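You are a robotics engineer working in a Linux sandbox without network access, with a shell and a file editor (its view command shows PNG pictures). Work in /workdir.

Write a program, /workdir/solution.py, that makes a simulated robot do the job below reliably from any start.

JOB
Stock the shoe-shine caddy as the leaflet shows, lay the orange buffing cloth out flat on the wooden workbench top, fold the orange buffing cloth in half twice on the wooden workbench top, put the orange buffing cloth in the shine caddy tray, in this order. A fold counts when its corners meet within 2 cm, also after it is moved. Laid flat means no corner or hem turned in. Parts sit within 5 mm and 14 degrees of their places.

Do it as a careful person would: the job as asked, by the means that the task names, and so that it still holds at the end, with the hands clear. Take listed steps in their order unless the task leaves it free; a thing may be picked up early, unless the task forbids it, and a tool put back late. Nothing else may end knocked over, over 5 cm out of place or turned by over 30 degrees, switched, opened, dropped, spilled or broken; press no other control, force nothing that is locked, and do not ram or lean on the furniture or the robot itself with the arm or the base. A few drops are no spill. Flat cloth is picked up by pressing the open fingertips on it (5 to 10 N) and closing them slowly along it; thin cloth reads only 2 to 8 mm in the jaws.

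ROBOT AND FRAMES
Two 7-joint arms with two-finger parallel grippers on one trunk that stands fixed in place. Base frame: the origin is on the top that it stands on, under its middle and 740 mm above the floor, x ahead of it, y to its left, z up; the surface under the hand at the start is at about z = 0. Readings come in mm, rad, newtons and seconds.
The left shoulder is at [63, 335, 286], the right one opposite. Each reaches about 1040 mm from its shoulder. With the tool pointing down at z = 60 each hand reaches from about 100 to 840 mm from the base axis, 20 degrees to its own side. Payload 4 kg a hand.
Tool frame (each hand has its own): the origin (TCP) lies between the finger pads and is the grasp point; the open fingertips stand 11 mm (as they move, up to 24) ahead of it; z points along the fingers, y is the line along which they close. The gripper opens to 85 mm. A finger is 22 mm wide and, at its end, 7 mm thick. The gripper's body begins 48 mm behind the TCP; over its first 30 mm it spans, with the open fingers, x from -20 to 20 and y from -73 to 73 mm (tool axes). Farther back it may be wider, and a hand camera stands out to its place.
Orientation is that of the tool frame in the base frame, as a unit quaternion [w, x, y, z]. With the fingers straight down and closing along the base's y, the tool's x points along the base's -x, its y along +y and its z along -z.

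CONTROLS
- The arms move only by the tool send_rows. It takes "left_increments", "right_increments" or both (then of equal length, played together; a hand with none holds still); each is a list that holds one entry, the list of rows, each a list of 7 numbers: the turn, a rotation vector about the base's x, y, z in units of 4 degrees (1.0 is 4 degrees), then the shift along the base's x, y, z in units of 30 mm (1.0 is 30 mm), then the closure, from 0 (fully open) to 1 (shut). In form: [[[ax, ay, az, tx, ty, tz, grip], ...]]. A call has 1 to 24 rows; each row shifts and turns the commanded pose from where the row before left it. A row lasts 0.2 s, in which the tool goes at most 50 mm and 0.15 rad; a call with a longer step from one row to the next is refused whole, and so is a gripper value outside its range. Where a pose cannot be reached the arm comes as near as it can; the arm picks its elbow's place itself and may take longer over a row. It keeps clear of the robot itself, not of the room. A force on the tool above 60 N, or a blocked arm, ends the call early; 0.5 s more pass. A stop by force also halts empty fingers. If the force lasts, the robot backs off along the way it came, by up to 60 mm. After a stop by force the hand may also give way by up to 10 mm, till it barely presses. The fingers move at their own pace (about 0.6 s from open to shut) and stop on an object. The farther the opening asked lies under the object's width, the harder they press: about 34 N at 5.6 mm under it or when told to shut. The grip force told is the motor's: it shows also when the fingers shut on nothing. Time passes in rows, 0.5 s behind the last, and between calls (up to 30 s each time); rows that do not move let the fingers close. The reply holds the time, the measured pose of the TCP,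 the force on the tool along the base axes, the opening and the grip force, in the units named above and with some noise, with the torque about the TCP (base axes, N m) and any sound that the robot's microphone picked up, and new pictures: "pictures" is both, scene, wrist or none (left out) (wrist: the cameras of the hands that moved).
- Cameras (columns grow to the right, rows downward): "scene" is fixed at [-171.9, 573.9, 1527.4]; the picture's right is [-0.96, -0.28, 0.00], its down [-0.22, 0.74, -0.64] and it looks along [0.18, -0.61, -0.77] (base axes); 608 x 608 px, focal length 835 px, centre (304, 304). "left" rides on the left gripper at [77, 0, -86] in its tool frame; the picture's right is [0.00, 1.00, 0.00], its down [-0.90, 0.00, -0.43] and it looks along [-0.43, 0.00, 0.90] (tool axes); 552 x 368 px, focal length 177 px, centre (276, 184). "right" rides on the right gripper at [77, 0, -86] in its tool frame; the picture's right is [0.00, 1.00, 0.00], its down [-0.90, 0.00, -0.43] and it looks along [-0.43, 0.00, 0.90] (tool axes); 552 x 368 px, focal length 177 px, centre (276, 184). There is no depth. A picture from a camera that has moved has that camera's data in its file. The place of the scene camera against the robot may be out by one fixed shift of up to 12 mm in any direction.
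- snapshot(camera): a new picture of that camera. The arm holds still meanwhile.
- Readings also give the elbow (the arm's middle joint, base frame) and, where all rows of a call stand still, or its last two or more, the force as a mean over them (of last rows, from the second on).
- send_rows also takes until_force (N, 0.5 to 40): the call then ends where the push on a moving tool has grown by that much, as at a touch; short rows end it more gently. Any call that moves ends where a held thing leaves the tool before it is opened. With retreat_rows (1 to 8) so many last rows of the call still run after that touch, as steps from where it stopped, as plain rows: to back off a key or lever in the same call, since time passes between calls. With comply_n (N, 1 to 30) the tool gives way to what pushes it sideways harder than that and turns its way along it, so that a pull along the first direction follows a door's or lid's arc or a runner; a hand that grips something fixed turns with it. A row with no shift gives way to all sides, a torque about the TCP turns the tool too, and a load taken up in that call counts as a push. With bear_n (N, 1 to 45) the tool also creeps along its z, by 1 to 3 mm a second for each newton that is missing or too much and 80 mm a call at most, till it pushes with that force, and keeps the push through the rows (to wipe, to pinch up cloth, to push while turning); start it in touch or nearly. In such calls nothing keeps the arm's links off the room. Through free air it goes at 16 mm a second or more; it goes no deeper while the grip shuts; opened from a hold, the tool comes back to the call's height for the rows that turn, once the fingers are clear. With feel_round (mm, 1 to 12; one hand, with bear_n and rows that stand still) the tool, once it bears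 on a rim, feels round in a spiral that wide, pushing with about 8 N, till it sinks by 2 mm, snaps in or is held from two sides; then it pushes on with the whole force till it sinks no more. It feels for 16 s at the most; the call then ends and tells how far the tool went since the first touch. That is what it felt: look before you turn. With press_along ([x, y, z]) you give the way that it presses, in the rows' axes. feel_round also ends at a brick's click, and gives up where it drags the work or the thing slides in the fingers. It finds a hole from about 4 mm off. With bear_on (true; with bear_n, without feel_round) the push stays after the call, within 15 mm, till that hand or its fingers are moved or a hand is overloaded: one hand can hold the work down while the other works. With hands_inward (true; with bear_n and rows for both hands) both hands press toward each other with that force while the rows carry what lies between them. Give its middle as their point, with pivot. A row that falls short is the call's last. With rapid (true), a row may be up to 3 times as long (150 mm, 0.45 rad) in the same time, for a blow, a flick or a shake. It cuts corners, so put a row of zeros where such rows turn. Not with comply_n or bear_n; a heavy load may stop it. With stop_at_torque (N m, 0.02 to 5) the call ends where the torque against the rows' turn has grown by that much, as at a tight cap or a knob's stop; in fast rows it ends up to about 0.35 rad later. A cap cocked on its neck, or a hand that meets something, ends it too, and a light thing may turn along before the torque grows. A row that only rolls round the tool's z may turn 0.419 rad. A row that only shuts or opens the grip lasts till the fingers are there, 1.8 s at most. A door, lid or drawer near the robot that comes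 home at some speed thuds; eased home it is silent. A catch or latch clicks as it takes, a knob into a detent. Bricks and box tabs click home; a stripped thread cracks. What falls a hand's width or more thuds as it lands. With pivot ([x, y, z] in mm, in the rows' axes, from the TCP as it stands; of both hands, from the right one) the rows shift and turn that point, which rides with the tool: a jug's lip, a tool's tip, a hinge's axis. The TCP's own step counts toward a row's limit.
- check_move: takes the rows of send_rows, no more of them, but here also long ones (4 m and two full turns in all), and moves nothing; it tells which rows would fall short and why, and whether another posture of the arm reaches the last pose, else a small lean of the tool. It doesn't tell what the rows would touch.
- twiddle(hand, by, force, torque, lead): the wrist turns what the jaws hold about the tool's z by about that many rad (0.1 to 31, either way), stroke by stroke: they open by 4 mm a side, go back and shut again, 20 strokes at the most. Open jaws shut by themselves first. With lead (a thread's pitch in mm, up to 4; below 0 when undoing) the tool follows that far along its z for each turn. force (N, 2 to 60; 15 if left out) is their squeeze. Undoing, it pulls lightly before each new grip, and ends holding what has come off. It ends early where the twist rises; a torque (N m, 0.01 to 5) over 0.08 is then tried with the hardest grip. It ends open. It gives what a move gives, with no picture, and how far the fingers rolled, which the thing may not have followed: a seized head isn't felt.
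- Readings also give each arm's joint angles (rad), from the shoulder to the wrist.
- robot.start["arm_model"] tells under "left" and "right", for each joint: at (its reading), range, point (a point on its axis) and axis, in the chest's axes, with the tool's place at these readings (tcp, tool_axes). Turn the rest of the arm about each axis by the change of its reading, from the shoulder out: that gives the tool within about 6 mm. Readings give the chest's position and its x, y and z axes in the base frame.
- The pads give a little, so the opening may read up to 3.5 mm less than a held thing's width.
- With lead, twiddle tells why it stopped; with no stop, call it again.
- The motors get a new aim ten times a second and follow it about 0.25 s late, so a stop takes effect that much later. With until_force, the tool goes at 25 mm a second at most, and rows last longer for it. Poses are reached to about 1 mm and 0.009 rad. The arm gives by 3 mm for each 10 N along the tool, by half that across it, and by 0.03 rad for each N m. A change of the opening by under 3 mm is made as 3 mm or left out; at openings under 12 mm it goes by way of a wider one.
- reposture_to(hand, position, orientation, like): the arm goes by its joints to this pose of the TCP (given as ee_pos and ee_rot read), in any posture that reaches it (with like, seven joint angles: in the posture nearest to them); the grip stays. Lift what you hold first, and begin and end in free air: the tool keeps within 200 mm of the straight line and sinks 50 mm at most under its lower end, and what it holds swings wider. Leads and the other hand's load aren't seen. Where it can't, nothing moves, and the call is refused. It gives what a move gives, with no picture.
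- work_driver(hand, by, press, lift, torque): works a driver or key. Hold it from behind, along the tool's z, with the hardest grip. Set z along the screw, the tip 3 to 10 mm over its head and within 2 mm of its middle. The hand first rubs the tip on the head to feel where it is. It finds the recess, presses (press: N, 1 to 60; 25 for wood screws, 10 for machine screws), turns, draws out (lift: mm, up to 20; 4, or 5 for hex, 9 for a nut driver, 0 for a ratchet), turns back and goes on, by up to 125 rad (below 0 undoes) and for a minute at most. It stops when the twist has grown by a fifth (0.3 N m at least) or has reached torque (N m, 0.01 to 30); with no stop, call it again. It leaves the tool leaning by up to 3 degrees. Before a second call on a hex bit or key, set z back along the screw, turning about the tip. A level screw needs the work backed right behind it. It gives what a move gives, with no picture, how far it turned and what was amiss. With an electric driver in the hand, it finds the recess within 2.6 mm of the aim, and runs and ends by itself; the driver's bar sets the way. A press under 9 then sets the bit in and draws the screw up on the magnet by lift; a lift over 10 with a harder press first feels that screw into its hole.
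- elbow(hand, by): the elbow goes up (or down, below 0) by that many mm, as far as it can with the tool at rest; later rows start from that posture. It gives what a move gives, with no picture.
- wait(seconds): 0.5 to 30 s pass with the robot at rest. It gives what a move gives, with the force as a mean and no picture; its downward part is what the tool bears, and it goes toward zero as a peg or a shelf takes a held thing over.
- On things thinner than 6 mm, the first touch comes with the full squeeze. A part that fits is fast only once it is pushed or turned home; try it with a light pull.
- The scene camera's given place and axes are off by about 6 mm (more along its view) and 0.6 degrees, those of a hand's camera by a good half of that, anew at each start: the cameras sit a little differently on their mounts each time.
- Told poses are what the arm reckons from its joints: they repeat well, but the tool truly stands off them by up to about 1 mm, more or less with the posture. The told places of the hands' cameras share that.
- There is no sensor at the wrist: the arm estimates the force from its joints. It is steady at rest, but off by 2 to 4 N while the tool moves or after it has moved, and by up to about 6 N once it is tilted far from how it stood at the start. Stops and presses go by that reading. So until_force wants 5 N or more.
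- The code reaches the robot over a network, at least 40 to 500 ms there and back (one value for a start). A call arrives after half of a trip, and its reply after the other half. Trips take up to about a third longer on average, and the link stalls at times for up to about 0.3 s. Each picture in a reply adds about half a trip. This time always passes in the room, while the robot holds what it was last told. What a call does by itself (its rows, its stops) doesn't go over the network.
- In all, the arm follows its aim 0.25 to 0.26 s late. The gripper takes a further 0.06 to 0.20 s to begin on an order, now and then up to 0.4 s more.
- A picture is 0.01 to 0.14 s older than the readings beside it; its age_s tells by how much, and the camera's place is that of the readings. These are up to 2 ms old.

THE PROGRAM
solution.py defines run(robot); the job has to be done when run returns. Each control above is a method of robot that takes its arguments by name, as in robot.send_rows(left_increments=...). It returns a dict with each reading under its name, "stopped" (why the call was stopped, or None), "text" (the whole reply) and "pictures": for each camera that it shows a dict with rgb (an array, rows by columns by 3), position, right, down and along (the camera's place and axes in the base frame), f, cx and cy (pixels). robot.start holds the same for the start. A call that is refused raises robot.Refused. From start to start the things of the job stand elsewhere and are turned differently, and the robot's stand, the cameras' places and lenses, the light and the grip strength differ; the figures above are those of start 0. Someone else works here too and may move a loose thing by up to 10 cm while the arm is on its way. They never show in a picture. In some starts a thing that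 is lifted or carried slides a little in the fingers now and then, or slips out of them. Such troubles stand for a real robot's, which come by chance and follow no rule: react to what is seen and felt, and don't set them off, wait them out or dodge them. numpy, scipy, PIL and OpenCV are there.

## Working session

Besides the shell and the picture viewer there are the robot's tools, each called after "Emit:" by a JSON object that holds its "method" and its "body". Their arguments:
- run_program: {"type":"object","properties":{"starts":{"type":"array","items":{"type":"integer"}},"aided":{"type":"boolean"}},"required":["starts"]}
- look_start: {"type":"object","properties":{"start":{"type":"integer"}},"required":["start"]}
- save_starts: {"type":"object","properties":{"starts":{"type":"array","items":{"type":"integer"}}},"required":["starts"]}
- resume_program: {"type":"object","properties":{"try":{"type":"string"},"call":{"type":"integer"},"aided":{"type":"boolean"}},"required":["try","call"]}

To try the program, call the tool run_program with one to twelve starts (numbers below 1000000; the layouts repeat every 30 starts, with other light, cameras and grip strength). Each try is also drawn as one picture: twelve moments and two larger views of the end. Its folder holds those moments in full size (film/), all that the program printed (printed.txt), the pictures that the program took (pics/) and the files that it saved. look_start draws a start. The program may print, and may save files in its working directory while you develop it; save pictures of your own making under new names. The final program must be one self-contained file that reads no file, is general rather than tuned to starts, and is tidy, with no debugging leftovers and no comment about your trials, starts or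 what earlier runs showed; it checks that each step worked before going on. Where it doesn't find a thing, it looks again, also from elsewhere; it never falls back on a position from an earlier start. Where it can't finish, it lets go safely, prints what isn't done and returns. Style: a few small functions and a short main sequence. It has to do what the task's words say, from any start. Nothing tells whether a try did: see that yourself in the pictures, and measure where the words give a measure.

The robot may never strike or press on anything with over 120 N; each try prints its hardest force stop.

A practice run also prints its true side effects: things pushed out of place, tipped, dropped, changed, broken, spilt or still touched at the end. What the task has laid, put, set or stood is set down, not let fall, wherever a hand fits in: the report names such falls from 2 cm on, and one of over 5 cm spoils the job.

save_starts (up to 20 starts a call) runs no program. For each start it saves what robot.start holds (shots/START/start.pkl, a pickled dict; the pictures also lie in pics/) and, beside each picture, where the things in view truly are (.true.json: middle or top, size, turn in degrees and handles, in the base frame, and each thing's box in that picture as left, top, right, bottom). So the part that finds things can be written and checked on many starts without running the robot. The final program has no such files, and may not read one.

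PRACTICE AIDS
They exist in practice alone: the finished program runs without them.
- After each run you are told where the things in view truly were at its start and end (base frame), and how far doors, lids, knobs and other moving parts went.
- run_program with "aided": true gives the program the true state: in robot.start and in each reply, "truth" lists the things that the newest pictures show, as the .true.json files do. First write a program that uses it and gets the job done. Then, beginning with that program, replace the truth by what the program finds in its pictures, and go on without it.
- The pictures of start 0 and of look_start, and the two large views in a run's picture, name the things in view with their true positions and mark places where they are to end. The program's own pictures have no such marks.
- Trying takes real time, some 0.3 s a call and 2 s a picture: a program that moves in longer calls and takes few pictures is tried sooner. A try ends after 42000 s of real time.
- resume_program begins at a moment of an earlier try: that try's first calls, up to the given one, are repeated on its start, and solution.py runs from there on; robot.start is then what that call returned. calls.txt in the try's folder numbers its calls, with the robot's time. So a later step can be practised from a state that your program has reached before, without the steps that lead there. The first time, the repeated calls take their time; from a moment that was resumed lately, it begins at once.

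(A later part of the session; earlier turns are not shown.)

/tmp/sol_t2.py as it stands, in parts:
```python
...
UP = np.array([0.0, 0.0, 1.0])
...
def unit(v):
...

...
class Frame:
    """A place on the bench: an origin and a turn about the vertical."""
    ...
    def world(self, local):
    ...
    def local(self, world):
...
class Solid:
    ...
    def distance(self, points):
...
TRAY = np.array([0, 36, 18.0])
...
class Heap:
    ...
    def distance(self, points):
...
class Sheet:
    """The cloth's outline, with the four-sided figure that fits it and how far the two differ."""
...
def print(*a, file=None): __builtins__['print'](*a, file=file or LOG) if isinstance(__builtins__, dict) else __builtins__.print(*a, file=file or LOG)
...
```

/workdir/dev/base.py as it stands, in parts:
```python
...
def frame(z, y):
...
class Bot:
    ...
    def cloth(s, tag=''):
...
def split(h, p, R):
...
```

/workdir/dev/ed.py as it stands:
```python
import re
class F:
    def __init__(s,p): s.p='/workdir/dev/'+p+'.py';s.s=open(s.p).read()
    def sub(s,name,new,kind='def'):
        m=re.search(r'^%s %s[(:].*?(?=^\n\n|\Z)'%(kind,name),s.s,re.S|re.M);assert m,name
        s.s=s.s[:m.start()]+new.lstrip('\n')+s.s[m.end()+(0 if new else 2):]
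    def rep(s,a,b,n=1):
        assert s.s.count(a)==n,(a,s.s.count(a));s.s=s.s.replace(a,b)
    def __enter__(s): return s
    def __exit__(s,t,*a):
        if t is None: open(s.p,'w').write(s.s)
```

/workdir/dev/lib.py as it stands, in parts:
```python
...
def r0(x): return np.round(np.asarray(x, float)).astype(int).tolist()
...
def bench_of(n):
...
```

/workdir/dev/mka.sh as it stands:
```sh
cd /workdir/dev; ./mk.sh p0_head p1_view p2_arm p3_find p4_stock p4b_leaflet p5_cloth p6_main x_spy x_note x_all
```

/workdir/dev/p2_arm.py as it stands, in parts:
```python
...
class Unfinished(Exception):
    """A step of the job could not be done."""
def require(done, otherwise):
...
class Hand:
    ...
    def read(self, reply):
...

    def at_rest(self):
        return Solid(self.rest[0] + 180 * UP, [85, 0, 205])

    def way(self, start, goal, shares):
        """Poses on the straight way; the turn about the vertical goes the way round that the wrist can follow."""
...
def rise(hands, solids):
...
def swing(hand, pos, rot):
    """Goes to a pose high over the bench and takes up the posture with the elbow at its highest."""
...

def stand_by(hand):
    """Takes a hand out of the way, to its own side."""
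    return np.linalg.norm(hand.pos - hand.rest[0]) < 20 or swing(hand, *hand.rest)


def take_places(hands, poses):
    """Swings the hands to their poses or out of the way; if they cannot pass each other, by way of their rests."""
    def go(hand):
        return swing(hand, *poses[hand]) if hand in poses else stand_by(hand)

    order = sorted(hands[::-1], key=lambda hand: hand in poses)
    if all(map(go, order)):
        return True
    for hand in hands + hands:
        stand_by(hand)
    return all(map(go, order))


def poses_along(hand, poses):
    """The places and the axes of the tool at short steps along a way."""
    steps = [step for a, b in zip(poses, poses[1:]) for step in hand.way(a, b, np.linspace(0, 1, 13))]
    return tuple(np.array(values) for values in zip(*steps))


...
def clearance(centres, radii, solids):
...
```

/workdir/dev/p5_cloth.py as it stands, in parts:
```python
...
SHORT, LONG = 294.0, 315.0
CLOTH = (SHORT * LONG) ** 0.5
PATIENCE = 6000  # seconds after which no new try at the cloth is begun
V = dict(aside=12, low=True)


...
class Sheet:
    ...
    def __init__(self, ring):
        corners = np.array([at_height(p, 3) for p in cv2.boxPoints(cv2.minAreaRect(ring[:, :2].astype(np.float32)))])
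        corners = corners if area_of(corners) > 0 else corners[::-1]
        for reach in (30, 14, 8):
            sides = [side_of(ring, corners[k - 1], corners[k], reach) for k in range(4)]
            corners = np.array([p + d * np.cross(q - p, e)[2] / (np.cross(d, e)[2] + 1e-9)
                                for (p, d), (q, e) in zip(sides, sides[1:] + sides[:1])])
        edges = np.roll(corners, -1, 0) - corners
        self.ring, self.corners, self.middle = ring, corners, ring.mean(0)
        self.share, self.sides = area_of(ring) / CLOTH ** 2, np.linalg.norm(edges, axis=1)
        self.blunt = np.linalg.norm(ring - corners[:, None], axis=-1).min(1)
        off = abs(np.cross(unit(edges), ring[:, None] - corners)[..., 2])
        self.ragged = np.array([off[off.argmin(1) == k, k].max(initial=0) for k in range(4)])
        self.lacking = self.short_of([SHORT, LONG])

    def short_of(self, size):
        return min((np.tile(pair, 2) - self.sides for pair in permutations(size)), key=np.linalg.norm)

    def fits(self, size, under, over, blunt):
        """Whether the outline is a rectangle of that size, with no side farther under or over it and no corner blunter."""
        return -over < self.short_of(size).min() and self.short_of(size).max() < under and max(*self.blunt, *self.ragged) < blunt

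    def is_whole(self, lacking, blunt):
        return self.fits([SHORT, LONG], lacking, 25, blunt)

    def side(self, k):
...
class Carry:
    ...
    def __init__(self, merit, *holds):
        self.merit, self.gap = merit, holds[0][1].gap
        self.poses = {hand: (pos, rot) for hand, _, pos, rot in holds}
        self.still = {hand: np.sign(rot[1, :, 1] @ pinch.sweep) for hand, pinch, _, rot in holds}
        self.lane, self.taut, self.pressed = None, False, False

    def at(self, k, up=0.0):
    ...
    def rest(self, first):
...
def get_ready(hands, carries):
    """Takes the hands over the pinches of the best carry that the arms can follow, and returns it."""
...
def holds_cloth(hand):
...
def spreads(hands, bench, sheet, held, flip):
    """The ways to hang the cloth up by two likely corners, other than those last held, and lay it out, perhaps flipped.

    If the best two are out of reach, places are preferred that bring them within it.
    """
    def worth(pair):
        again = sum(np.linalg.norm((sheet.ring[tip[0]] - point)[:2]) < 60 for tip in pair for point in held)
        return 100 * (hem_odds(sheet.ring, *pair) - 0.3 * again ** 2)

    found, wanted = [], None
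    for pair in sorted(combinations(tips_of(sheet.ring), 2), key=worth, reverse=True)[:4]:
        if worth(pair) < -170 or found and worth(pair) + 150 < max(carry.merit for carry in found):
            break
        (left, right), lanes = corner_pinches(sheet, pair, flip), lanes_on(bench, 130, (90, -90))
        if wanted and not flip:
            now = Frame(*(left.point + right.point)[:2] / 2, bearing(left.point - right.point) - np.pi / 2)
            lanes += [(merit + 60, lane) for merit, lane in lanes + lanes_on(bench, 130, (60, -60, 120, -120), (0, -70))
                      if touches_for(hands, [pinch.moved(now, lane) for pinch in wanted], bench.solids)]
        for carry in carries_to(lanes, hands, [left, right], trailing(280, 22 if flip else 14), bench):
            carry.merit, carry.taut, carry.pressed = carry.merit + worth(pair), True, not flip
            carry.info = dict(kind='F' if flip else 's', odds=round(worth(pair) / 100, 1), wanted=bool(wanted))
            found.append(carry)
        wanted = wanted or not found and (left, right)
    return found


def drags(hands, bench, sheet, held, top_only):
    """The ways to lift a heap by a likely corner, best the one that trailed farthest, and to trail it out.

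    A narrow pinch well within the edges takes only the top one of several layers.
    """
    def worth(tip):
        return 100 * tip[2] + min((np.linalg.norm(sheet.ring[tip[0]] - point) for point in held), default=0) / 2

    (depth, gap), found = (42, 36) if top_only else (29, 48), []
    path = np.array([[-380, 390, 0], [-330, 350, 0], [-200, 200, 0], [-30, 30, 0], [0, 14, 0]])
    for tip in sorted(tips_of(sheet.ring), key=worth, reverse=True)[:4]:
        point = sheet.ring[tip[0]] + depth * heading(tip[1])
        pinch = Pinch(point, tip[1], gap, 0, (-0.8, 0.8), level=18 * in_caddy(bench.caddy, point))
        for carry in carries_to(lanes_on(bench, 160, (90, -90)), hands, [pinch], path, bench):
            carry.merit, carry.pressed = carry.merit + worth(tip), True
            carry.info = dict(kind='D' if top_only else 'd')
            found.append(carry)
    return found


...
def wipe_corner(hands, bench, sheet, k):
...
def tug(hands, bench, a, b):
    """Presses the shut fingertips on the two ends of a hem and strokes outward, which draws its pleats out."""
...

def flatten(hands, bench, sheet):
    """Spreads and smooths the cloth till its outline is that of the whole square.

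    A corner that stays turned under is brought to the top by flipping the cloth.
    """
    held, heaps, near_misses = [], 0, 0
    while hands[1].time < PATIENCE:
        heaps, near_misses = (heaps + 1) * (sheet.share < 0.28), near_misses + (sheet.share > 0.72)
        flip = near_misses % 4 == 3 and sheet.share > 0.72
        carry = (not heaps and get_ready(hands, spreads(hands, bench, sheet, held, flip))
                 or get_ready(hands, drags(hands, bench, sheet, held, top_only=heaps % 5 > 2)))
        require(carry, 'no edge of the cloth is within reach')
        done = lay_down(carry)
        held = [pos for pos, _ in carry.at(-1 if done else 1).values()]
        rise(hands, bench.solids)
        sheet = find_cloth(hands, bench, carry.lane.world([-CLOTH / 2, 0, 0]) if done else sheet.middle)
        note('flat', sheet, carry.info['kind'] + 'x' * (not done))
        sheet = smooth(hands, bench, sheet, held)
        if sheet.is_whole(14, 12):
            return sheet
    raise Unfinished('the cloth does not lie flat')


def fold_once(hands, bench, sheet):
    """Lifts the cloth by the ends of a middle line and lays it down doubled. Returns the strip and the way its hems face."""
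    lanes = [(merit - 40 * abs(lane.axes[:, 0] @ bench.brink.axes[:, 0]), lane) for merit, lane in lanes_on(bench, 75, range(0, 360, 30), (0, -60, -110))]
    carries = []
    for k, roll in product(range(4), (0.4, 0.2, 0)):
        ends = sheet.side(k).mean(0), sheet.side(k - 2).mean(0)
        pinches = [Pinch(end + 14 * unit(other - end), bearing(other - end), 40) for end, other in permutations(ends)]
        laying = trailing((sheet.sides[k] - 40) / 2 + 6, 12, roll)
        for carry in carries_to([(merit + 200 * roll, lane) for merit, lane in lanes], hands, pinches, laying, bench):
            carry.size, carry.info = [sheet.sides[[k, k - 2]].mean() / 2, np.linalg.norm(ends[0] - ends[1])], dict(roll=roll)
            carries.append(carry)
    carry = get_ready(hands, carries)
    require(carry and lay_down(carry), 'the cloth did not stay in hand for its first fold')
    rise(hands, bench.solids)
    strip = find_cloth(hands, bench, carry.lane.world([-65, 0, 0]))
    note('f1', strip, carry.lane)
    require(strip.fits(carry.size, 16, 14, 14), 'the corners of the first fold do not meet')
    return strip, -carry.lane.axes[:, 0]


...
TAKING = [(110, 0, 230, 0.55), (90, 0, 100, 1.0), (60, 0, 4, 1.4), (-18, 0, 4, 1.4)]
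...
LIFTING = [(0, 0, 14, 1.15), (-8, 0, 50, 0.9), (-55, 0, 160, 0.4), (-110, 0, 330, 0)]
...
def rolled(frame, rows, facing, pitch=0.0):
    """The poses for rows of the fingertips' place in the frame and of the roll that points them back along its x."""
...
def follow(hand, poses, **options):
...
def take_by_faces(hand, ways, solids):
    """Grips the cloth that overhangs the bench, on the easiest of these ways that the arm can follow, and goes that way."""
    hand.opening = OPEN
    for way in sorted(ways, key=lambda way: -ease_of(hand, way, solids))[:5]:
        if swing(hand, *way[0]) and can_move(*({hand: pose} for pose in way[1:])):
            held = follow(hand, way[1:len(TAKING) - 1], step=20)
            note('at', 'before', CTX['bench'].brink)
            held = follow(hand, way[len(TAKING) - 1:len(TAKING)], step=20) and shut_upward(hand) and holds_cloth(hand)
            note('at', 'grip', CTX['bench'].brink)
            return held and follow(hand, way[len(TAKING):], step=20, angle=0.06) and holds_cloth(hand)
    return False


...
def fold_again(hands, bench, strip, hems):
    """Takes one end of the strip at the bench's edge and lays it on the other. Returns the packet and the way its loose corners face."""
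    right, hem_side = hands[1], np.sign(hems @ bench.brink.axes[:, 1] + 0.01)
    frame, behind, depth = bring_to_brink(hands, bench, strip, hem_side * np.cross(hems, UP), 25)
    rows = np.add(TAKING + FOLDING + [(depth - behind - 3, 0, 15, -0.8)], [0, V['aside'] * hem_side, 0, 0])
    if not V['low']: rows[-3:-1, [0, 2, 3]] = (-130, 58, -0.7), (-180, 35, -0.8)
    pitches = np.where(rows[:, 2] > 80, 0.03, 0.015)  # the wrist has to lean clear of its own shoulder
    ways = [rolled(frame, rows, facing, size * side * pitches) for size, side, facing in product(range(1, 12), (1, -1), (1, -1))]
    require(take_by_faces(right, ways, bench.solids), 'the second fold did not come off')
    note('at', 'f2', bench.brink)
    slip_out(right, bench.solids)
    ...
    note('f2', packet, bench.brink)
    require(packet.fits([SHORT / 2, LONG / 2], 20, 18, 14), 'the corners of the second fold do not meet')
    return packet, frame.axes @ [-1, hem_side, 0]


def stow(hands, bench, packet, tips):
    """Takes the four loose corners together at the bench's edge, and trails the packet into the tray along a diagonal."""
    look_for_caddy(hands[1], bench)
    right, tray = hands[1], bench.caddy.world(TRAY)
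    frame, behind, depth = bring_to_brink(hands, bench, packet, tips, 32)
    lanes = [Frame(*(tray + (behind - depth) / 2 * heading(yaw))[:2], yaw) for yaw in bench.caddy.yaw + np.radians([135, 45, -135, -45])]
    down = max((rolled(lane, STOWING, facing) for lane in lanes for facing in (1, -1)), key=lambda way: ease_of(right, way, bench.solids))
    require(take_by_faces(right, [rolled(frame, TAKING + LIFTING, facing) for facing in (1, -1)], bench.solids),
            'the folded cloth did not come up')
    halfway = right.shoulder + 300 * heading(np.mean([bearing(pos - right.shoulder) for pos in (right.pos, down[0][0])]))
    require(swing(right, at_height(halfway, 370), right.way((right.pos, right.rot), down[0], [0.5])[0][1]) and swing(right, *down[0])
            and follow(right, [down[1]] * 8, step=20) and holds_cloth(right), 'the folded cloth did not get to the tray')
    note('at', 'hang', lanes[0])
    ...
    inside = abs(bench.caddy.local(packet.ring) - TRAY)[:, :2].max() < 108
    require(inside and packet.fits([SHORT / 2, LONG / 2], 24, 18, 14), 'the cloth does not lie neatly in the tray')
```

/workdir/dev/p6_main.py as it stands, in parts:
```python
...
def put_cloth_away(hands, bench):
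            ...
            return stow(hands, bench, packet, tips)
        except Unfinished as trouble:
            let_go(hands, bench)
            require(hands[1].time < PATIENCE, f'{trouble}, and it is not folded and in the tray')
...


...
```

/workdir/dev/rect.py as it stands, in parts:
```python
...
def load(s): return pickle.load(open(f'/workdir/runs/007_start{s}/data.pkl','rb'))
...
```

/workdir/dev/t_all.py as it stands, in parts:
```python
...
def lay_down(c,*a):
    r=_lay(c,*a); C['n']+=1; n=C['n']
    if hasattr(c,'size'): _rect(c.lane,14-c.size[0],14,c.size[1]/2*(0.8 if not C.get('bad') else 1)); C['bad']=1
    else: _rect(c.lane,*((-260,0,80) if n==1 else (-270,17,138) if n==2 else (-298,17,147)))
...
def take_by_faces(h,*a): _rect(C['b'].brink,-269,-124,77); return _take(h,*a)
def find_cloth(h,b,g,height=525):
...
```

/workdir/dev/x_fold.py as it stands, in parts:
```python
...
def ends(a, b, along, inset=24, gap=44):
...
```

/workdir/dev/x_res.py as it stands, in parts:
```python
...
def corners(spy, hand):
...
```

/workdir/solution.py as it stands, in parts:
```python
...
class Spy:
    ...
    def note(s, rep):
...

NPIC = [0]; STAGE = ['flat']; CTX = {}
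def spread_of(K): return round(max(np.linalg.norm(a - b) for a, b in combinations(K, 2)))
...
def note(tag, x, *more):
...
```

```bash
cd /workdir/dev; for s in 52 54 59 62; do grep -A3 "rise<fold_once" ../runs/058_start$s/moves.txt | grep -v "^#" | sed 's/, /,/g; s/ F\[[^]]*\]//g' | cut -c1-200; done; grep -B3 -A3 "right hand): the arm was blocked" ../runs/058_start*/moves.txt | sed 's/, /,/g; s/.*058_start//' | cut -c1-220; python3 - <<'E'
from lib import *
for n in (1,2):
    h,b=bench_of(n); l=h[0]
    print(n,'shoulder',r0(l.shoulder),[r0(w.distance(l.shoulder+300*UP)) for w in l.walls],[r0(w.distance(h[1].shoulder+300*UP)) for w in l.walls],'frame',r0(b.frame.origin),r0(np.degrees(b.frame.yaw)),'middle',r0(b.middle),'brink',r0(b.brink.origin))
E
```

```text
519 1176.9 rise<fold_once send   l[420.0,39.3,310.2] g36.4 q[0.5,0.1,-0.1,1.8,-0.1,0.8,-1.4] r[240.0,-142.5,309.7] g36.4 q[1.0,0.1,-0.2,1.8,0.3,1.5,-0.5]
520 1184.6 swing<stand_by repo   l[60.1,10.0,429.5] g36.4 q[1.4,0.0,-0.2,1.4,0.0,1.7,1.0]
521 1186.8 swing<go repo   r[356.4,-123.2,439.1] g36.4 q[0.6,0.1,0.0,1.3,-0.0,1.7,0.0]
522 1186.8 look<look_down snap {'camera': 'right'} 
714 1750.8 rise<fold_once send   l[426.7,44.5,311.0] g36.0 q[0.5,0.1,-0.1,1.8,-0.1,0.8,-1.4] r[232.4,-150.2,309.7] g36.4 q[1.0,0.1,-0.1,1.8,0.3,1.5,-0.5]
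715 1758.2 swing<stand_by repo   l[60.2,9.9,429.9] g36.0 q[1.3,0.0,-0.2,1.4,0.0,1.7,1.0]
716 1760.4 swing<go repo   r[355.9,-124.2,439.5] g36.4 q[0.7,0.1,0.1,1.3,-0.0,1.7,0.0]
717 1760.4 look<look_down snap {'camera': 'right'} 
569 1454.2 rise<fold_once send   l[426.5,47.6,309.8] g36.4 q[0.4,0.1,-0.2,1.8,-0.1,0.8,1.8] r[228.1,-152.6,309.7] g36.0 q[1.0,-0.0,-0.2,2.0,0.4,1.4,-0.6]
570 1458.4 swing<stand_by repo   l[59.8,10.4,429.5] g36.4 q[1.3,0.0,-0.3,1.4,0.0,1.7,1.0]
571 1461.3 swing<go repo   r[355.3,-122.7,438.8] g36.0 q[0.6,0.1,-0.0,1.3,0.0,1.7,0.0]
572 1461.3 look<look_down snap {'camera': 'right'} 
630 1529.0 rise<fold_once send   l[426.8,45.1,309.0] g36.3 q[0.5,0.1,-0.1,1.8,-0.1,0.8,-1.4] r[231.0,-150.6,310.5] g36.3 q[1.0,0.1,-0.2,1.8,0.3,1.6,-0.5]
631 1536.6 swing<stand_by repo   l[59.3,9.6,429.5] g36.3 q[1.6,0.0,0.0,1.4,0.0,1.7,1.0]
632 1539.0 swing<go repo   r[354.9,-125.3,439.1] g36.3 q[0.6,0.1,0.0,1.3,0.0,1.7,0.0]
633 1539.0 look<look_down snap {'camera': 'right'} 
--
1053 2684.9 rise<fold_once send   l[424.7,42.3,309.8] g36.3 q[1.1,0.1,0.5,1.8,-0.2,0.8,-1.3] r[230.8,-153.2,310.1] g36.3 q[1.1,-0.0,-0.2,2.0,0.4,1.4,-0.6]
1054 2688.6 swing<stand_by repo  STOP l[209.7,10.6,444.4] g36.3 q[0.9,-0.2,-0.1,1.7,-0.2,1.2,-0.5]
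35/moves.txt-1138 2798.0 tauten<lay_down send {'until_force': 7} STOP l[203.7,-71.0,318.2] F[2,-5,2] g3.2 q[1.2,0.3,-0.1,1.5,0.0,1.4,-2.0] r[209.2,-340.2,316.9] F[-2,6,0] g2.9 q[-0.1,-0.2,0.1,2.0,-0.1,1.5,2.6]
35/moves.txt-1139 2799.8 lay_down<flatten send   l[204.5,-71.8,317.2] F[2,-4,1] g3.2 q[1.2,0.3,-0.1,1.5,0.0,1.4,-2.0] r[208.2,-339.7,317.9] F[-3,5,0] g2.9 q[-0.1,-0.2,0.1,2.0,-0.1,1.5,2.5]
35/moves.txt-1140 2799.8 look<note snap {'camera': 'right'} 
35/moves.txt:#   ! 2809.5 stopped (right hand): the arm was blocked; the commanded pose is now the measured one
35/moves.txt-# TIME
35/moves.txt-# end 2809.5
--
62/moves.txt-1088 2796.1 lay_down<flatten send   l[318.9,1.3,104.7] F[3,0,-1] g2.7 q[1.1,0.5,0.2,1.9,-0.2,0.7,-2.3] r[502.0,-181.9,104.1] F[-3,2,2] g2.3 q[0.5,0.6,0.3,1.7,-0.2,0.8,-0.1]
62/moves.txt-1089 2798.5 lay_down<flatten send   l[387.1,68.7,37.8] F[2,-1,-1] g2.7 q[0.8,0.7,0.2,2.0,-0.2,0.5,-2.0] r[570.3,-113.4,38.2] F[0,1,0] g2.3 q[0.6,0.9,0.3,1.4,-0.3,0.9,-0.2]
62/moves.txt-1090 2799.5 lay_down<flatten send   l[387.2,69.4,33.0] F[2,-1,1] g2.7 q[0.8,0.7,0.2,2.0,-0.2,0.5,-2.0] r[570.7,-114.5,32.7] F[0,3,1] g2.3 q[0.6,0.9,0.3,1.5,-0.3,0.8,-0.2]
62/moves.txt:#   ! 2805.5 stopped (right hand): the arm was blocked; the commanded pose is now the measured one
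62/moves.txt-# TIME
62/moves.txt-# end 2805.5
1 shoulder [60, 330, 286] [666, 1415, 604, 377] [666, 755, 604, 834] frame [145, -535, 0] -90 middle [436, -207, 0] brink [-64, -165, 0]
2 shoulder [60, 330, 286] [198, 1424, 1064, 90] [665, 958, 597, 666] frame [410, -558, 0] -45 middle [381, -121, 0] brink [95, -531, 0]
```

```bash
cd /workdir/runs; for s in 35 37 43 44 45 46 47 48 52 54 59 62; do echo "== $s: $(grep -v '^#' 058_start$s/moves.txt | tail -1 | cut -c1-60) | $(tail -3 058_start$s/log.txt | cut -c1-70 | tr '\n' '|')"; done; tail -3 058_start35/calls.txt | cut -c1-400; tail -3 058_start62/calls.txt | cut -c1-400; grep -c blocked 05[678]_start*/calls.txt | grep -v ":0"; ls 058_start35 | head -20; ls 058_start35/film
```

```text
== 35: 1140 2799.8 look<note snap {'camera': 'right'}  |   ! 2809.5 stopped (right hand): the arm was blocked; the commanded po|TIME|end 2809.5|
== 37: 1005 2799.0 lay_down<flatten send   l[673.2, -89.8, 314.2] F |   ! 2802.7 stopped (left hand): the held thing left the tool; the comm|TIME|end 2802.7|
== 43: 909 2162.2 look<look_from snap {'camera': 'right'}  | leaflet 2162 seen (475, -349, -88) expected (460, -345, -93) true [478|The caddy is stocked, and the folded cloth lies in its tray.|end 2162.2|
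== 44: 1109 2796.4 rise<tug send   l[556.1, -272.5, 309.9] F[-2, 2, |   ! 2790.4 right hand short: row 5 (row 5: joint 4 at its end (1 is at|TIME|end 2801.3|
== 45: 1130 2798.7 slide_leaflet<run send   r[546.7, -608.0, 122.5] |   ! 2792.6 stopped in row 3 (right hand): the held thing left the tool|TIME|end 2800.4|
== 46: 823 2075.9 look<look_from snap {'camera': 'right'}  | leaflet 2076 seen (461, -359, -93) expected (457, -354, -95) true [463|The caddy is stocked, and the folded cloth lies in its tray.|end 2075.9|
== 47: 1022 2799.0 press_on<wipe send {'bear_n': 6}  r[524.8, -89.4 |   wipe r 3 [18, -3, 7] [-30, 0, 1] gap 50.0|TIME|end 2805.4|
== 48: 1146 2797.1 look<look_down snap {'camera': 'right'}  | 35 s t2797 share 0.75 | open 0.77 top 26 [253, 240, 287, 233] |TIME|end 2802.4|
== 52: 1145 2794.3 rise<wipe send   l[338.6, 121.0, 310.0] F[1, 2,  |   wipe l 3 [56, 15, 2] [5, 18, 1] gap 50.0|TIME|end 2801.7|
== 54: 863 2087.1 look<look_from snap {'camera': 'right'}  | leaflet 2087 seen (476, -172, -47) expected (470, -169, -47) true [479|The caddy is stocked, and the folded cloth lies in its tray.|end 2087.1|
== 59: 1009 2795.3 swing<stand_by repo   l[60.2, 9.9, 430.2] F[1, 0 |   carry t2754 rl lane [-330, 170] -90 m 78 s -0.6 False gaps [5.2, 2.4|TIME|end 2802.6|
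== 62: 1090 2799.5 lay_down<flatten send   l[387.2, 69.4, 33.0] F[2 |   ! 2805.5 stopped (right hand): the arm was blocked; the commanded po|TIME|end 2805.5|
1140 2799.9 s snapshot
1141 2805.4 s send_rows
1142 2809.5 s reposture_to
1090 2799.5 s send_rows
1091 2801.0 s send_rows
1092 2805.5 s reposture_to
calls.txt
data.pkl
film
film.png
log.txt
moves.txt
pics
printed.txt
solution.py
top_01flat.png
top_02flat.png
top_03flat.png
top_04flat.png
top_05flat.png
top_06flat.png
top_07flat.png
top_08flat.png
top_09flat.png
top_10flat.png
top_11flat.png
00_0s.png
01_49s.png
02_134s.png
03_230s.png
04_359s.png
05_714s.png
06_884s.png
07_1234s.png
08_1532s.png
09_1895s.png
10_2603s.png
11_2810s.png
```

```bash
cd /workdir/dev; cat > a63.py <<'E'
from lib import *
for R in sys.argv[1:]:
  for d in sorted(glob.glob(f'/workdir/runs/{R}_start*')):
    try: D,m,w,c=pickle.load(open(d+'/data.pkl','rb'))
    except Exception: continue
    C=Frame(*c)
    for e in D:
        if e['tag']=='f3':
            S=Sheet(e['ring']); L=C.local(S.ring)-TRAY; o=unit((e['K'].mean(0)-S.middle)*[1,1,0])
            print(d.split('start')[1],r0(L.min(0)[:2]),r0(L.max(0)[:2]),'along',r0((S.middle-C.world(TRAY))@o),'across',r0((S.middle-C.world(TRAY))@np.cross(UP,o)),'tips',r0((C.local(e['K'].mean(0))-TRAY)[:2]),r0(e['K'][:,2]))
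E
python3 a63.py 058; grep -h -E "at (hang|laid)" ../runs/058_start{43,44,48,54}/log.txt | sed 's/, /,/g'
```

```text
35 [-78, -135] [77, 77] along -11 across -18 tips [56, 31] [29, 24, 19, 40]
37 [-71, -73] [195, 79] along 11 across -55 tips [64, 33] [39, 28, 29, 27]
43 [-78, -68] [75, 80] along 5 across -4 tips [-74, 79] [24, 31, 22, 23]
44 [-80, -75] [70, 85] along 5 across 1 tips [-79, 78] [23, 22, 19, 30]
45 [-79, -73] [75, 88] along 5 across -4 tips [-78, 76] [19, 25, 23, 21]
45 [-72, -72] [85, 74] along 5 across -4 tips [80, 75] [19, 30, 29, 20]
46 [-74, -69] [88, 78] along 6 across -5 tips [75, 74] [25, 27, 28, 19]
47 [-71, -77] [77, 79] along 4 across -3 tips [79, 76] [29, 25, 23, 20]
48 [-79, -73] [89, 77] along 6 across -4 tips [78, 76] [27, 27, 29, 19]
52 [-80, -70] [77, 73] along 2 across 0 tips [-78, 73] [27, 30, 31, 25]
54 [-82, -73] [75, 87] along 7 across -2 tips [-80, 73] [28, 34, 21, 23]
62 [-82, -72] [73, 90] along 10 across -4 tips [-78, 76] [19, 22, 24, 25]
  at hang [-254,-48,275] [[-246,-48,297],[-248,-54,294],[-244,-48,295],[-244,-56,296]] 9 4.0
  at laid [-1,0,46] [[17,1,62],[14,-5,60],[17,-1,60],[16,-8,61]] 9 4.0
  at hang [-255,-49,275] [[-246,-49,297],[-244,-44,300],[-245,-45,296],[-246,-48,299]] 6 4.0
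  at laid [0,0,46] [[18,-2,63],[20,3,64],[19,2,61],[19,0,65]] 5 4.0
  at hang [-127,176,275] [[-127,166,298],[-126,170,293],[-127,169,294],[-133,165,297]] 9 4.0
  at laid [-79,-79,48] [[-79,-98,63],[-79,-93,60],[-79,-93,62],[-85,-97,62]] 7 4.0
  at hang [-256,-47,275] [[-248,-40,295],[-249,-42,295],[-245,-48,296],[-245,-46,299]] 9 4.0
  at laid [0,1,47] [[16,7,62],[15,5,62],[18,-1,61],[19,1,63]] 8 4.0
```

```bash
cd /workdir/dev; mkdir -p old058; cp p?_*.py p4b_leaflet.py old058/; cat > e70.py <<'E'
from ed import F
with F('p2_arm') as f:
    f.sub('stand_by', '''
def stand_by(hand):
    """Takes a hand out of the way, to its own side."""
    return hand.rests() or swing(hand, *hand.rest)
''')
    f.rep('''    def at_rest(self):''', '''    def rests(self):
        return np.linalg.norm(self.pos - self.rest[0]) < 20

    def at_rest(self):''')
    f.sub('take_places', '''
def take_places(hands, poses):
    """Swings the hands to their poses or out of the way; if they cannot pass each other, by way of their rests.

    With a wall at its back, the left arm has no room to swing round the right one.
    """
    def go(hand):
        return swing(hand, *poses[hand]) if hand in poses else stand_by(hand)

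    (left, right), order = hands, sorted(hands[::-1], key=lambda hand: hand in poses)
    if clearance(left.shoulder[None], 250, left.walls) < 0 and (left in poses or not left.rests()) and stand_by(right):
        order = hands
    if all(map(go, order)):
        return True
    for hand in hands + hands:
        stand_by(hand)
    return all(map(go, order))
''')
with F('p5_cloth') as f:
    f.rep("PATIENCE = 6000", "PATIENCE = 7000")
    f.rep("V = dict(aside=12, low=True)\n", "FOUR_LAYERS = 3.6  # the shut fingers read more than this on four layers, and less on three\n")
    f.rep('''    def fits(self, size, under, over, blunt):
        """Whether the outline is a rectangle of that size, with no side farther under or over it and no corner blunter."""
        return -over < self.short_of(size).min() and self.short_of(size).max() < under and max(*self.blunt, *self.ragged) < blunt

    def is_whole(self, lacking, blunt):
        return self.fits([SHORT, LONG], lacking, 25, blunt)
''', '''    def fits(self, size, under, over, blunt, ragged):
        """Whether the outline is a rectangle of that size, within these limits."""
        lacking = self.short_of(size)
        return -over < lacking.min() and lacking.max() < under and self.blunt.max() < blunt and self.ragged.max() < ragged

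    def is_whole(self, lacking, blunt, ragged):
        return self.fits([SHORT, LONG], lacking, 25, blunt, ragged)

    def is_flat(self):
        return self.is_whole(14, SHARP, 11)
''')
    f.rep("CLOTH = (SHORT * LONG) ** 0.5\n", "CLOTH = (SHORT * LONG) ** 0.5\nSHARP = 9.5  # a corner of which more than this is missing from the outline is turned in\n")
    f.rep("            carry.info = dict(kind='F' if flip else 's', odds=round(worth(pair) / 100, 1), wanted=bool(wanted))\n", "")
    f.rep("            carry.info = dict(kind='D' if top_only else 'd')\n", "")
    f.sub('smooth', '''
def wipe_corners(hands, bench, sheet, held):
    """Wipes out the corners that are blunt, and those that were held if a side falls short there."""
    rough = [k for k in range(4) if sheet.blunt[k] > SHARP or max(sheet.lacking[[k - 1, k]]) > 15 and any(
        np.linalg.norm(sheet.corners[k] - point) < 70 for point in held)]
    for k in rough:
        wipe_corner(hands, bench, sheet, k)
    if rough:
        sheet = find_cloth(hands, bench, sheet.middle)
        note('flat', sheet, 'w')
    return sheet


def tug_hems(hands, bench, sheet):
    """Tugs the hems that are short or ragged, the worst first, for as long as that helps."""
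    stubborn = []
    for _ in range(7):
        sides = [sheet.side(k) for k in np.argsort(-sheet.flaws) if sheet.flaws[k] > 8 and all(
            np.linalg.norm(sheet.side(k).mean(0) - point) > 80 for point in stubborn)]
        if not sides or len(stubborn) + sheet.is_flat() > 1 or not sheet.is_whole(60, 15, 26):
            break
        tug(hands, bench, *sides[0])
        before, sheet = sheet, find_cloth(hands, bench, sheet.middle)
        note('flat', sheet, 't')
        if sheet.flaws.sum() > before.flaws.sum() - 4:
            stubborn.append(sides[0].mean(0))
    return sheet


def smooth(hands, bench, sheet, held):
    """Wipes out the corners and tugs the hems of a cloth that lies nearly flat, for as long as it gains by that."""
    before = 0
    while sheet.share > before + 0.01 and sheet.is_whole(70, 45, 45):
        before, sheet, held = sheet.share, tug_hems(hands, bench, wipe_corners(hands, bench, sheet, held)), []
        if sheet.is_flat():
            break
    return sheet


def stalled(shares):
    """Whether spreading has ceased to open the cloth."""
    return any(len(shares) > n and max(shares[-n:]) < min(shares[-n - 1] + 0.06, limit) for n, limit in ((3, 0.62), (5, 0.8)))
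''')
    f.rep("        self.lacking = self.short_of([SHORT, LONG])\n", "        self.lacking = self.short_of([SHORT, LONG])\n        self.flaws = self.lacking + 2 * np.maximum(self.ragged - 7, 0)\n")
    f.sub('flatten', '''
def flatten(hands, bench, sheet):
    """Spreads and smooths the cloth till its outline is that of the whole square.

    A heap, or cloth that stays doubled, is drawn out first. A corner that stays turned under is flipped to the top.
    """
    held, shares, heaps, dog_ears = [], [], 0, 0
    while hands[1].time < PATIENCE:
        shares, heaps = shares + [sheet.share], (heaps + 1) * (sheet.share < 0.28)
        dog_ears += sheet.is_whole(30, 60, 45) and sheet.blunt.max() > SHARP
        flip = dog_ears > 2
        carry = not heaps and not stalled(shares) and get_ready(hands, spreads(hands, bench, sheet, held, flip) or spreads(
            hands, bench, sheet, held, False) * flip)
        if not carry:
            carry, shares = get_ready(hands, drags(hands, bench, sheet, held, top_only=heaps % 5 > 2 or stalled(shares))), []
        require(carry, 'no edge of the cloth is within reach')
        done = lay_down(carry)
        held, dog_ears = [pos for pos, _ in carry.at(-1 if done else 1).values()], dog_ears * (not flip)
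        rise(hands, bench.solids)
        sheet = find_cloth(hands, bench, carry.lane.world([-CLOTH / 2, 0, 0]) if done else sheet.middle)
        note('flat', sheet, ('Fs'[carry.pressed] if carry.taut else 'dD'[carry.gap == 36]) + 'x' * (not done))
        sheet = smooth(hands, bench, sheet, held)
        if sheet.is_flat():
            return sheet
    raise Unfinished('the cloth does not lie flat')
''')
    f.rep("            carry.size, carry.info = [sheet.sides[[k, k - 2]].mean() / 2, np.linalg.norm(ends[0] - ends[1])], dict(roll=roll)\n",
          "            carry.size = (SHORT / 2, LONG) if sheet.sides[[k, k - 2]].mean() < sheet.sides.mean() else (LONG / 2, SHORT)\n")
    f.rep("self.lane, self.taut, self.pressed = None, False, False", "self.lane, self.size, self.taut, self.pressed = None, None, False, False")
    f.rep("strip.fits(carry.size, 16, 14, 14)", "strip.fits(carry.size, 15, 9, 12, 11)")
    f.rep("packet.fits([SHORT / 2, LONG / 2], 20, 18, 14)", "packet.fits([SHORT / 2, LONG / 2], 16, 10, 12, 11)")
    f.rep("packet.fits([SHORT / 2, LONG / 2], 24, 18, 14)", "packet.fits([SHORT / 2, LONG / 2], 22, 11, 14, 12)")
    f.rep('''            held = follow(hand, way[1:len(TAKING) - 1], step=20)
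            note('at', 'before', CTX['bench'].brink)
            held = follow(hand, way[len(TAKING) - 1:len(TAKING)], step=20) and''', '''            held = follow(hand, way[1:len(TAKING) - 1], step=20) and follow(hand, way[len(TAKING) - 1:len(TAKING)], step=20)
            held = held and''')
    f.rep("[0, V['aside'] * hem_side, 0, 0]", "[0, 12 * hem_side, 0, 0]")
    f.rep("    if not V['low']: rows[-3:-1, [0, 2, 3]] = (-130, 58, -0.7), (-180, 35, -0.8)\n", "")
    f.rep('''along a diagonal."""
''', '''along a diagonal.

    The grip is so shallow that a corner which lies 2 cm short of the others is missed, and the fingers tell.
    """
''')
    f.rep('''    require(take_by_faces(right, [rolled(frame, TAKING + LIFTING, facing) for facing in (1, -1)], bench.solids),
            'the folded cloth did not come up')
''', '''    rows = np.add(TAKING + LIFTING, [depth - 21, 0, 0, 0])
    require(take_by_faces(right, [rolled(frame, rows, facing) for facing in (1, -1)], bench.solids) and right.gap > FOUR_LAYERS,
            'the four corners did not come up together')
''')
    f.rep("step=20) and holds_cloth(right), 'the folded cloth did not get to the tray')", "step=20) and right.gap > FOUR_LAYERS, 'the folded cloth did not get to the tray')")
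with F('p6_main') as f:
    f.rep("        except Unfinished as trouble:\n            let_go", "        except (Unfinished, hands[1].robot.Refused) as trouble:\n            let_go")
with F('x_note') as f:
    f.rep("NPIC = [0];", "V = {}; NPIC = [0];")
with F('t_all') as f:
    f.rep("hasattr(c,'size')", "c.size")
E
python3 e70.py && cat > mkf.sh <<'E'
#!/bin/bash
# the clean build
cd /workdir/dev; cat p0_head.py p1_view.py p2_arm.py p3_find.py p4_stock.py p4b_leaflet.py p5_cloth.py p6_main.py | grep -vE "^\s*note\(" | python3 -c "
import re,sys; sys.stdout.write(re.sub(r'\n{4,}', '\n\n\n', sys.stdin.read()))" > ../solution.py; python3 -m py_compile ../solution.py; wc -l ../solution.py; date
E
bash mka.sh; (python3 t_all.py 1 | tail -40 | cut -c1-100) & (python3 t_all.py 2 > /tmp/o2.txt); wait; tail -32 /tmp/o2.txt | cut -c1-100
```

```text
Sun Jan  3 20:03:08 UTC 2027
Beginning again, since the four corners did not come up together.
  carry t616 l lane [-329, 453] 90 m 62 gaps [3.0]
36 d t629 share 1.00 sides [315, 294, 315, 294] blunt [0, 0, 0, 0] rag 0 | open 
  carry t635 lr lane [-394, 270] 150 m 178 gaps [3.0, 3.0]
37 f1 t643 share 0.50 sides [294, 157, 294, 157] blunt [0, 0, 0, 0] rag 0 | open
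38 slid t652 share 0.50 sides [294, 157, 294, 157] blunt [0, 0, 0, 0] rag 0 | op
39 slid t666 share 0.50 sides [294, 157, 294, 157] blunt [0, 0, 0, 0] rag 0 | op
40 f2 t676 share 0.24 sides [145, 154, 145, 154] blunt [0, 0, 0, 0] rag 0 | open
caddy 682 [[-5.2, -0.3, 0.0], [-5.6, -0.3, 0.0]] 0.39 [-6.4, -0.2]
caddy 688 [[0.0, 0.0, -0.0], [0.0, 0.0, -0.0]] 0.61 [-1.1, 0.3]
41 slid t699 share 0.24 sides [154, 145, 154, 145] blunt [0, 0, 0, 0] rag 0 | op
42 slid t713 share 0.24 sides [154, 145, 154, 145] blunt [0, 0, 0, 0] rag 0 | op
Beginning again, since the four corners did not come up together.
  carry t732 l lane [-329, 453] 90 m 62 gaps [3.0]
43 d t745 share 1.00 sides [315, 294, 315, 294] blunt [0, 0, 0, 0] rag 0 | open 
  carry t751 lr lane [-394, 270] 150 m 178 gaps [3.0, 3.0]
44 f1 t759 share 0.50 sides [294, 157, 294, 157] blunt [0, 0, 0, 0] rag 0 | open
45 slid t768 share 0.50 sides [294, 157, 294, 157] blunt [0, 0, 0, 0] rag 0 | op
46 slid t782 share 0.50 sides [294, 157, 294, 157] blunt [0, 0, 0, 0] rag 0 | op
47 f2 t792 share 0.24 sides [145, 154, 145, 154] blunt [0, 0, 0, 0] rag 0 | open
caddy 798 [[-5.7, -1.1, 0.0], [-5.5, -1.1, 0.0]] 0.4 [-6.7, -0.6]
caddy 804 [[0.0, -0.0, 0.0], [0.0, -0.0, 0.0]] 0.61 [-1.1, 0.3]
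48 slid t815 share 0.24 sides [154, 145, 154, 145] blunt [0, 0, 0, 0] rag 0 | op
49 slid t829 share 0.24 sides [154, 145, 154, 145] blunt [0, 0, 0, 0] rag 0 | op
Beginning again, since the four corners did not come up together.
  carry t848 l lane [-329, 453] 90 m 62 gaps [3.0]
50 d t861 share 1.00 sides [315, 294, 315, 294] blunt [0, 0, 0, 0] rag 0 | open 
  carry t867 lr lane [-394, 270] 150 m 178 gaps [3.0, 3.0]
51 f1 t875 share 0.50 sides [294, 157, 294, 157] blunt [0, 0, 0, 0] rag 0 | open
52 slid t884 share 0.50 sides [294, 157, 294, 157] blunt [0, 0, 0, 0] rag 0 | op
53 slid t898 share 0.50 sides [294, 157, 294, 157] blunt [0, 0, 0, 0] rag 0 | op
54 f2 t908 share 0.24 sides [145, 154, 145, 154] blunt [0, 0, 0, 0] rag 0 | open
caddy 914 [[-5.2, -0.2, -0.0], [-5.6, -0.2, -0.0]] 0.39 [-6.4, -0.1]
caddy 920 [[-0.0, -0.0, -0.0], [-0.0, -0.0, -0.0]] 0.61 [-1.1, 0.3]
55 slid t931 share 0.24 sides [154, 145, 154, 145] blunt [0, 0, 0, 0] rag 0 | op
56 slid t945 share 0.24 sides [154, 145, 154, 145] blunt [0, 0, 0, 0] rag 0 | op
Beginning again, since the four corners did not come up together.
Not done: the cloth is not folded and in the tray.
end 968

caddy 687 [[0.3, -0.3, -0.0], [0.0, -0.6, -0.0]] 0.65 [0.4, -0.5]
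40 slid t698 share 0.24 sides [145, 154, 145, 154] blunt [0, 0, 0, 0] rag 0 | op
41 slid t707 share 0.24 sides [145, 154, 145, 154] blunt [0, 0, 0, 0] rag 0 | op
42 slid t719 share 0.24 sides [145, 154, 145, 154] blunt [0, 0, 0, 0] rag 0 | op
Beginning again, since the four corners did not come up together.
  carry t738 l lane [-329, 457] 90 m 64 gaps [3.0]
43 d t751 share 1.00 sides [294, 315, 294, 315] blunt [0, 0, 0, 0] rag 0 | open 
  carry t758 rl lane [-404, 297] -180 m 201 gaps [3.0, 3.0]
44 f1 t767 share 0.50 sides [147, 315, 147, 315] blunt [0, 0, 0, 0] rag 0 | open
45 slid t779 share 0.50 sides [147, 315, 147, 315] blunt [0, 0, 0, 0] rag 0 | op
46 f2 t789 share 0.24 sides [154, 145, 154, 145] blunt [0, 0, 0, 0] rag 0 | open
caddy 795 [[-0.7, 2.6, 0.0], [-0.2, 3.2, 0.0]] 0.44 [-0.4, 2.7]
caddy 801 [[-0.3, 0.3, 0.0], [-0.0, 0.6, 0.0]] 0.65 [0.0, 0.1]
47 slid t812 share 0.24 sides [145, 154, 145, 154] blunt [0, 0, 0, 0] rag 0 | op
48 slid t821 share 0.24 sides [145, 154, 145, 154] blunt [0, 0, 0, 0] rag 0 | op
49 slid t833 share 0.24 sides [145, 154, 145, 154] blunt [0, 0, 0, 0] rag 0 | op
Beginning again, since the four corners did not come up together.
  carry t852 l lane [-327, 458] 90 m 64 gaps [3.0]
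50 d t865 share 1.00 sides [294, 315, 294, 315] blunt [0, 0, 0, 0] rag 0 | open 
  carry t872 rl lane [-402, 298] 180 m 201 gaps [3.0, 3.0]
51 f1 t881 share 0.50 sides [147, 315, 147, 315] blunt [0, 0, 0, 0] rag 0 | open
52 slid t893 share 0.50 sides [147, 315, 147, 315] blunt [0, 0, 0, 0] rag 0 | op
53 f2 t903 share 0.24 sides [154, 145, 154, 145] blunt [0, 0, 0, 0] rag 0 | open
caddy 909 [[-0.4, 2.4, 0.0], [-0.2, 2.7, 0.0]] 0.44 [-0.5, 2.8]
caddy 915 [[0.3, -0.3, 0.0], [0.0, -0.6, 0.0]] 0.65 [0.5, -0.5]
54 slid t926 share 0.24 sides [145, 154, 145, 154] blunt [0, 0, 0, 0] rag 0 | op
55 slid t935 share 0.24 sides [145, 154, 145, 154] blunt [0, 0, 0, 0] rag 0 | op
56 slid t947 share 0.24 sides [145, 154, 145, 154] blunt [0, 0, 0, 0] rag 0 | op
Beginning again, since the four corners did not come up together.
Not done: the cloth is not folded and in the tray.
end 970
```

```bash
cd /workdir/dev; python3 - <<'E'
from ed import F
with F('p5_cloth') as f:
    f.rep("        dog_ears += sheet.is_whole(30, 60, 45) and sheet.blunt.max() > SHARP\n        flip = dog_ears > 2\n", "        dog_ears = (dog_ears + 1) * (sheet.is_whole(30, 60, 45) and sheet.blunt.max() > SHARP)\n")
    f.rep('''get_ready(hands, spreads(hands, bench, sheet, held, flip) or spreads(
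            hands, bench, sheet, held, False) * flip)''', '''get_ready(
            hands, dog_ears % 4 == 3 and spreads(hands, bench, sheet, held, flip=True) or spreads(hands, bench, sheet, held, flip=False))''')
    f.rep("held, dog_ears = [pos for pos, _ in carry.at(-1 if done else 1).values()], dog_ears * (not flip)", "held = [pos for pos, _ in carry.at(-1 if done else 1).values()]")
E
grep -n GAP mock.py t_*.py | cut -c1-200; cat mkr.sh emb.py x_try.py t_res.py; ls -la x_*.py; ls -d ../runs/05[3-6]*; for r in ../runs/056*; do stat -c '%y %n' $r/solution.py $r/film.png; tail -12 $r/log.txt | cut -c1-150; done
```

```text
mock.py:22:                s.S[h+'_finger_gap']=max(85*(1-r[6]),float(os.environ.get('GAP',3)))
t_all.py:24:        C['st']=1; os.environ['GAP']='53'
t_all.py:26:        finally: os.environ['GAP']='3'
cd /workdir/dev; ./mk.sh p0_head p1_view p2_arm p3_find p4_stock p4b_leaflet p5_cloth x_spy x_note x_emb x_try
# emb.py N -> x_emb.py : bench of start N for resumed runs
from lib import *
import zlib,base64
hands,b=bench_of(int(sys.argv[1])); D,mount,wood,caddy=pickle.load(open(f'/workdir/runs/{sys.argv[2]}_start{sys.argv[1]}/data.pkl','rb'))
d=dict(wood=wood,caddy=caddy,mount=mount,top=b.top,middle=b.middle,fixed=[(s.centre,s.half,s.axes) if isinstance(s,Solid) else s.nearness>999 for s in b.fixed],model=hands[0].robot.start['arm_model'])
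open('x_emb.py','w').write('''
def resumed(robot):
    import zlib, base64
    d = pickle.loads(zlib.decompress(base64.b64decode(%r))); spy = Spy(robot); spy.start = {'arm_model': d['model'], **spy.start}
    if 'left_ee_pos' not in spy.start: spy.start.update(spy.wait(seconds=0.5))
    hands = [Hand(spy, s) for s in ('left', 'right')]; hands[1].mount = d['mount']; b = Bench.__new__(Bench)
    for h in hands: h.opening = h.gap if h.gap > 20 else 0
    b.wood, b.caddy, b.top, b.middle = d['wood'], Frame(*d['caddy']), d['top'], d['middle']; b.fixed = [Solid(*s) if isinstance(s, tuple) else Heap(s) for s in d['fixed']]
    b.furnish(Frame(*b.caddy.world([170, 345, 0])[:2], b.caddy.yaw), [Part(k, b.caddy.world(k.well), UP) for k in KINDS]); CTX.update(hands=hands, bench=b); LIMIT[0] = 1e9
    return spy, hands, b
def vary(): pass
def run(robot):
    import traceback
    try: trial(*resumed(robot))
    except Exception: log(traceback.format_exc()[-500:])
    dump()
'''%base64.b64encode(zlib.compress(pickle.dumps(d))))
def trial(spy, hands, bench):
    bench.find_brink(-207); measure_brink(hands, bench)
    sheet = find_cloth(hands, bench, bench.middle); note('f1', sheet, bench.brink); STAGE[0] = 'f2'
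    hems = unit(at_height(true_cloth()[1].mean(0) - sheet.middle, 0))
    stow(hands, bench, *fold_again(hands, bench, sheet, hems))
import sys
s=open('/workdir/solution.py').read()+'''
def find_cloth(h,b,g,*a):
    F=Frame(*g[:2],b.caddy.yaw+(0 if STAGE[0]=='f3' else 1.05)); w=150 if STAGE[0]=='flat' and not os.environ.get('SQ') else 75
    C=F.world([[-75,-w,3],[75,-w,3],[75,w,3],[-75,w,3]]); K=[C[0].tolist(),C[0 if w==75 else 3].tolist()]*2
    SPY[0].r.T['orange buffing cloth']['own_corners']=K; h[1].look()
    return Sheet(np.concatenate([np.linspace(C[k-1],C[k],120,endpoint=False) for k in range(4)]))
import os
'''
open('/tmp/sol_r.py','w').write(s); sys.argv=['',1]
exec(open('/workdir/dev/mock.py').read().replace('/workdir/solution.py','/tmp/sol_r.py'))
print('\n'.join(l[:90] for l in open('log.txt').read().split('\n')))
-rw-r--r-- 1 agent agent   769 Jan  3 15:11 x_all.py
-rw-r--r-- 1 agent agent  2882 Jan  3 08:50 x_cloth.py
-rw-r--r-- 1 agent agent 11302 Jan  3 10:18 x_emb.py
-rw-r--r-- 1 agent agent  3727 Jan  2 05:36 x_flat.py
-rw-r--r-- 1 agent agent 15436 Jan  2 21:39 x_fold.py
-rw-r--r-- 1 agent agent   870 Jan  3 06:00 x_leaf.py
-rw-r--r-- 1 agent agent  4643 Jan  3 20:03 x_note.py
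-rw-r--r-- 1 agent agent  1967 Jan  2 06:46 x_pin.py
-rw-r--r-- 1 agent agent   533 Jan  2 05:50 x_res.py
-rw-r--r-- 1 agent agent  4394 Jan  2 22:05 x_run.py
-rw-r--r-- 1 agent agent   700 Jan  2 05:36 x_s0.py
-rw-r--r-- 1 agent agent  3082 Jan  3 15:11 x_spy.py
-rw-r--r-- 1 agent agent   721 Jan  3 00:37 x_stock.py
-rw-r--r-- 1 agent agent  4546 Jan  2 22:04 x_truth.py
-rw-r--r-- 1 agent agent   319 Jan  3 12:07 x_try.py
../runs/053_start9
../runs/054_start9
../runs/055_start9
../runs/056_start9
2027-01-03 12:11:23.297756588 +0000 ../runs/056_start9/solution.py
1970-01-01 00:00:00.000000000 +0000 ../runs/056_start9/film.png
  ! 828.7 right hand would fall short: row 6, 7, 8, 9, 10, 11 (row 6: the arm would meet the robot's body; short by 6.0 mm and 0.07 rad; another postu
  ! 837.5 right hand would fall short: row 6, 7, 8, 9, 10, 11, 12, 13 (row 6: joint 4 at its end (1 is at the shoulder); short by 19.0 mm and 0.244 ra
  at grip [5, -4, 5] [[26, -83, 2], [-266, -83, 9], [-269, -74, 1], [24, -70, -7]] 295 2.5
  at f2 [-251, -3, 14] [[-271, -83, 9], [-269, -82, 7], [-269, -74, 1], [-269, -72, 23]] 22 2.5
4 f2 t880 share 0.25 sides [157, 150, 157, 144] blunt [4, 5, 5, 2] rag 3 | open 0.26 top 24 [[-271, -84, 8], [-269, -82, 6], [-270, -74, 1], [-270, -7
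5 slid t922 share 0.25 sides [145, 157, 150, 157] blunt [2, 4, 4, 6] rag 4 | open 0.26 top 24 [[-87, 2, 7], [-89, 1, 6], [-95, -4, 1], [-96, -4, 13]] 
  ! 943.9 stopped in row 3 (left hand): the held thing left the tool; the commanded pose is now the measured one
6 slid t957 share 0.25 sides [144, 157, 151, 154] blunt [2, 4, 4, 6] rag 3 | open 0.26 top 23 [[31, 0, 5], [29, -1, 3], [23, -7, -2], [23, -6, 12]] sp
  at grip [4, -1, 4] [[31, 0, 9], [28, -1, 8], [22, -7, 6], [23, -7, 9]] 12 4.0
  at hang [-270, -40, 245] [[-260, -35, 270], [-260, -42, 267], [-262, -48, 263], [-264, -43, 263]] 15 4.0
  at laid [-1, 1, 47] [[19, 4, 65], [17, -2, 62], [14, -8, 59], [13, -2, 61]] 14 4.0
7 f3 t1005 share 0.23 sides [154, 143, 149, 139] blunt [3, 5, 2, 3] rag 3 | open 0.26 top 34 [[31, 2, 25], [32, -2, 25], [29, -6, 19], [20, -2, 31]] s
```

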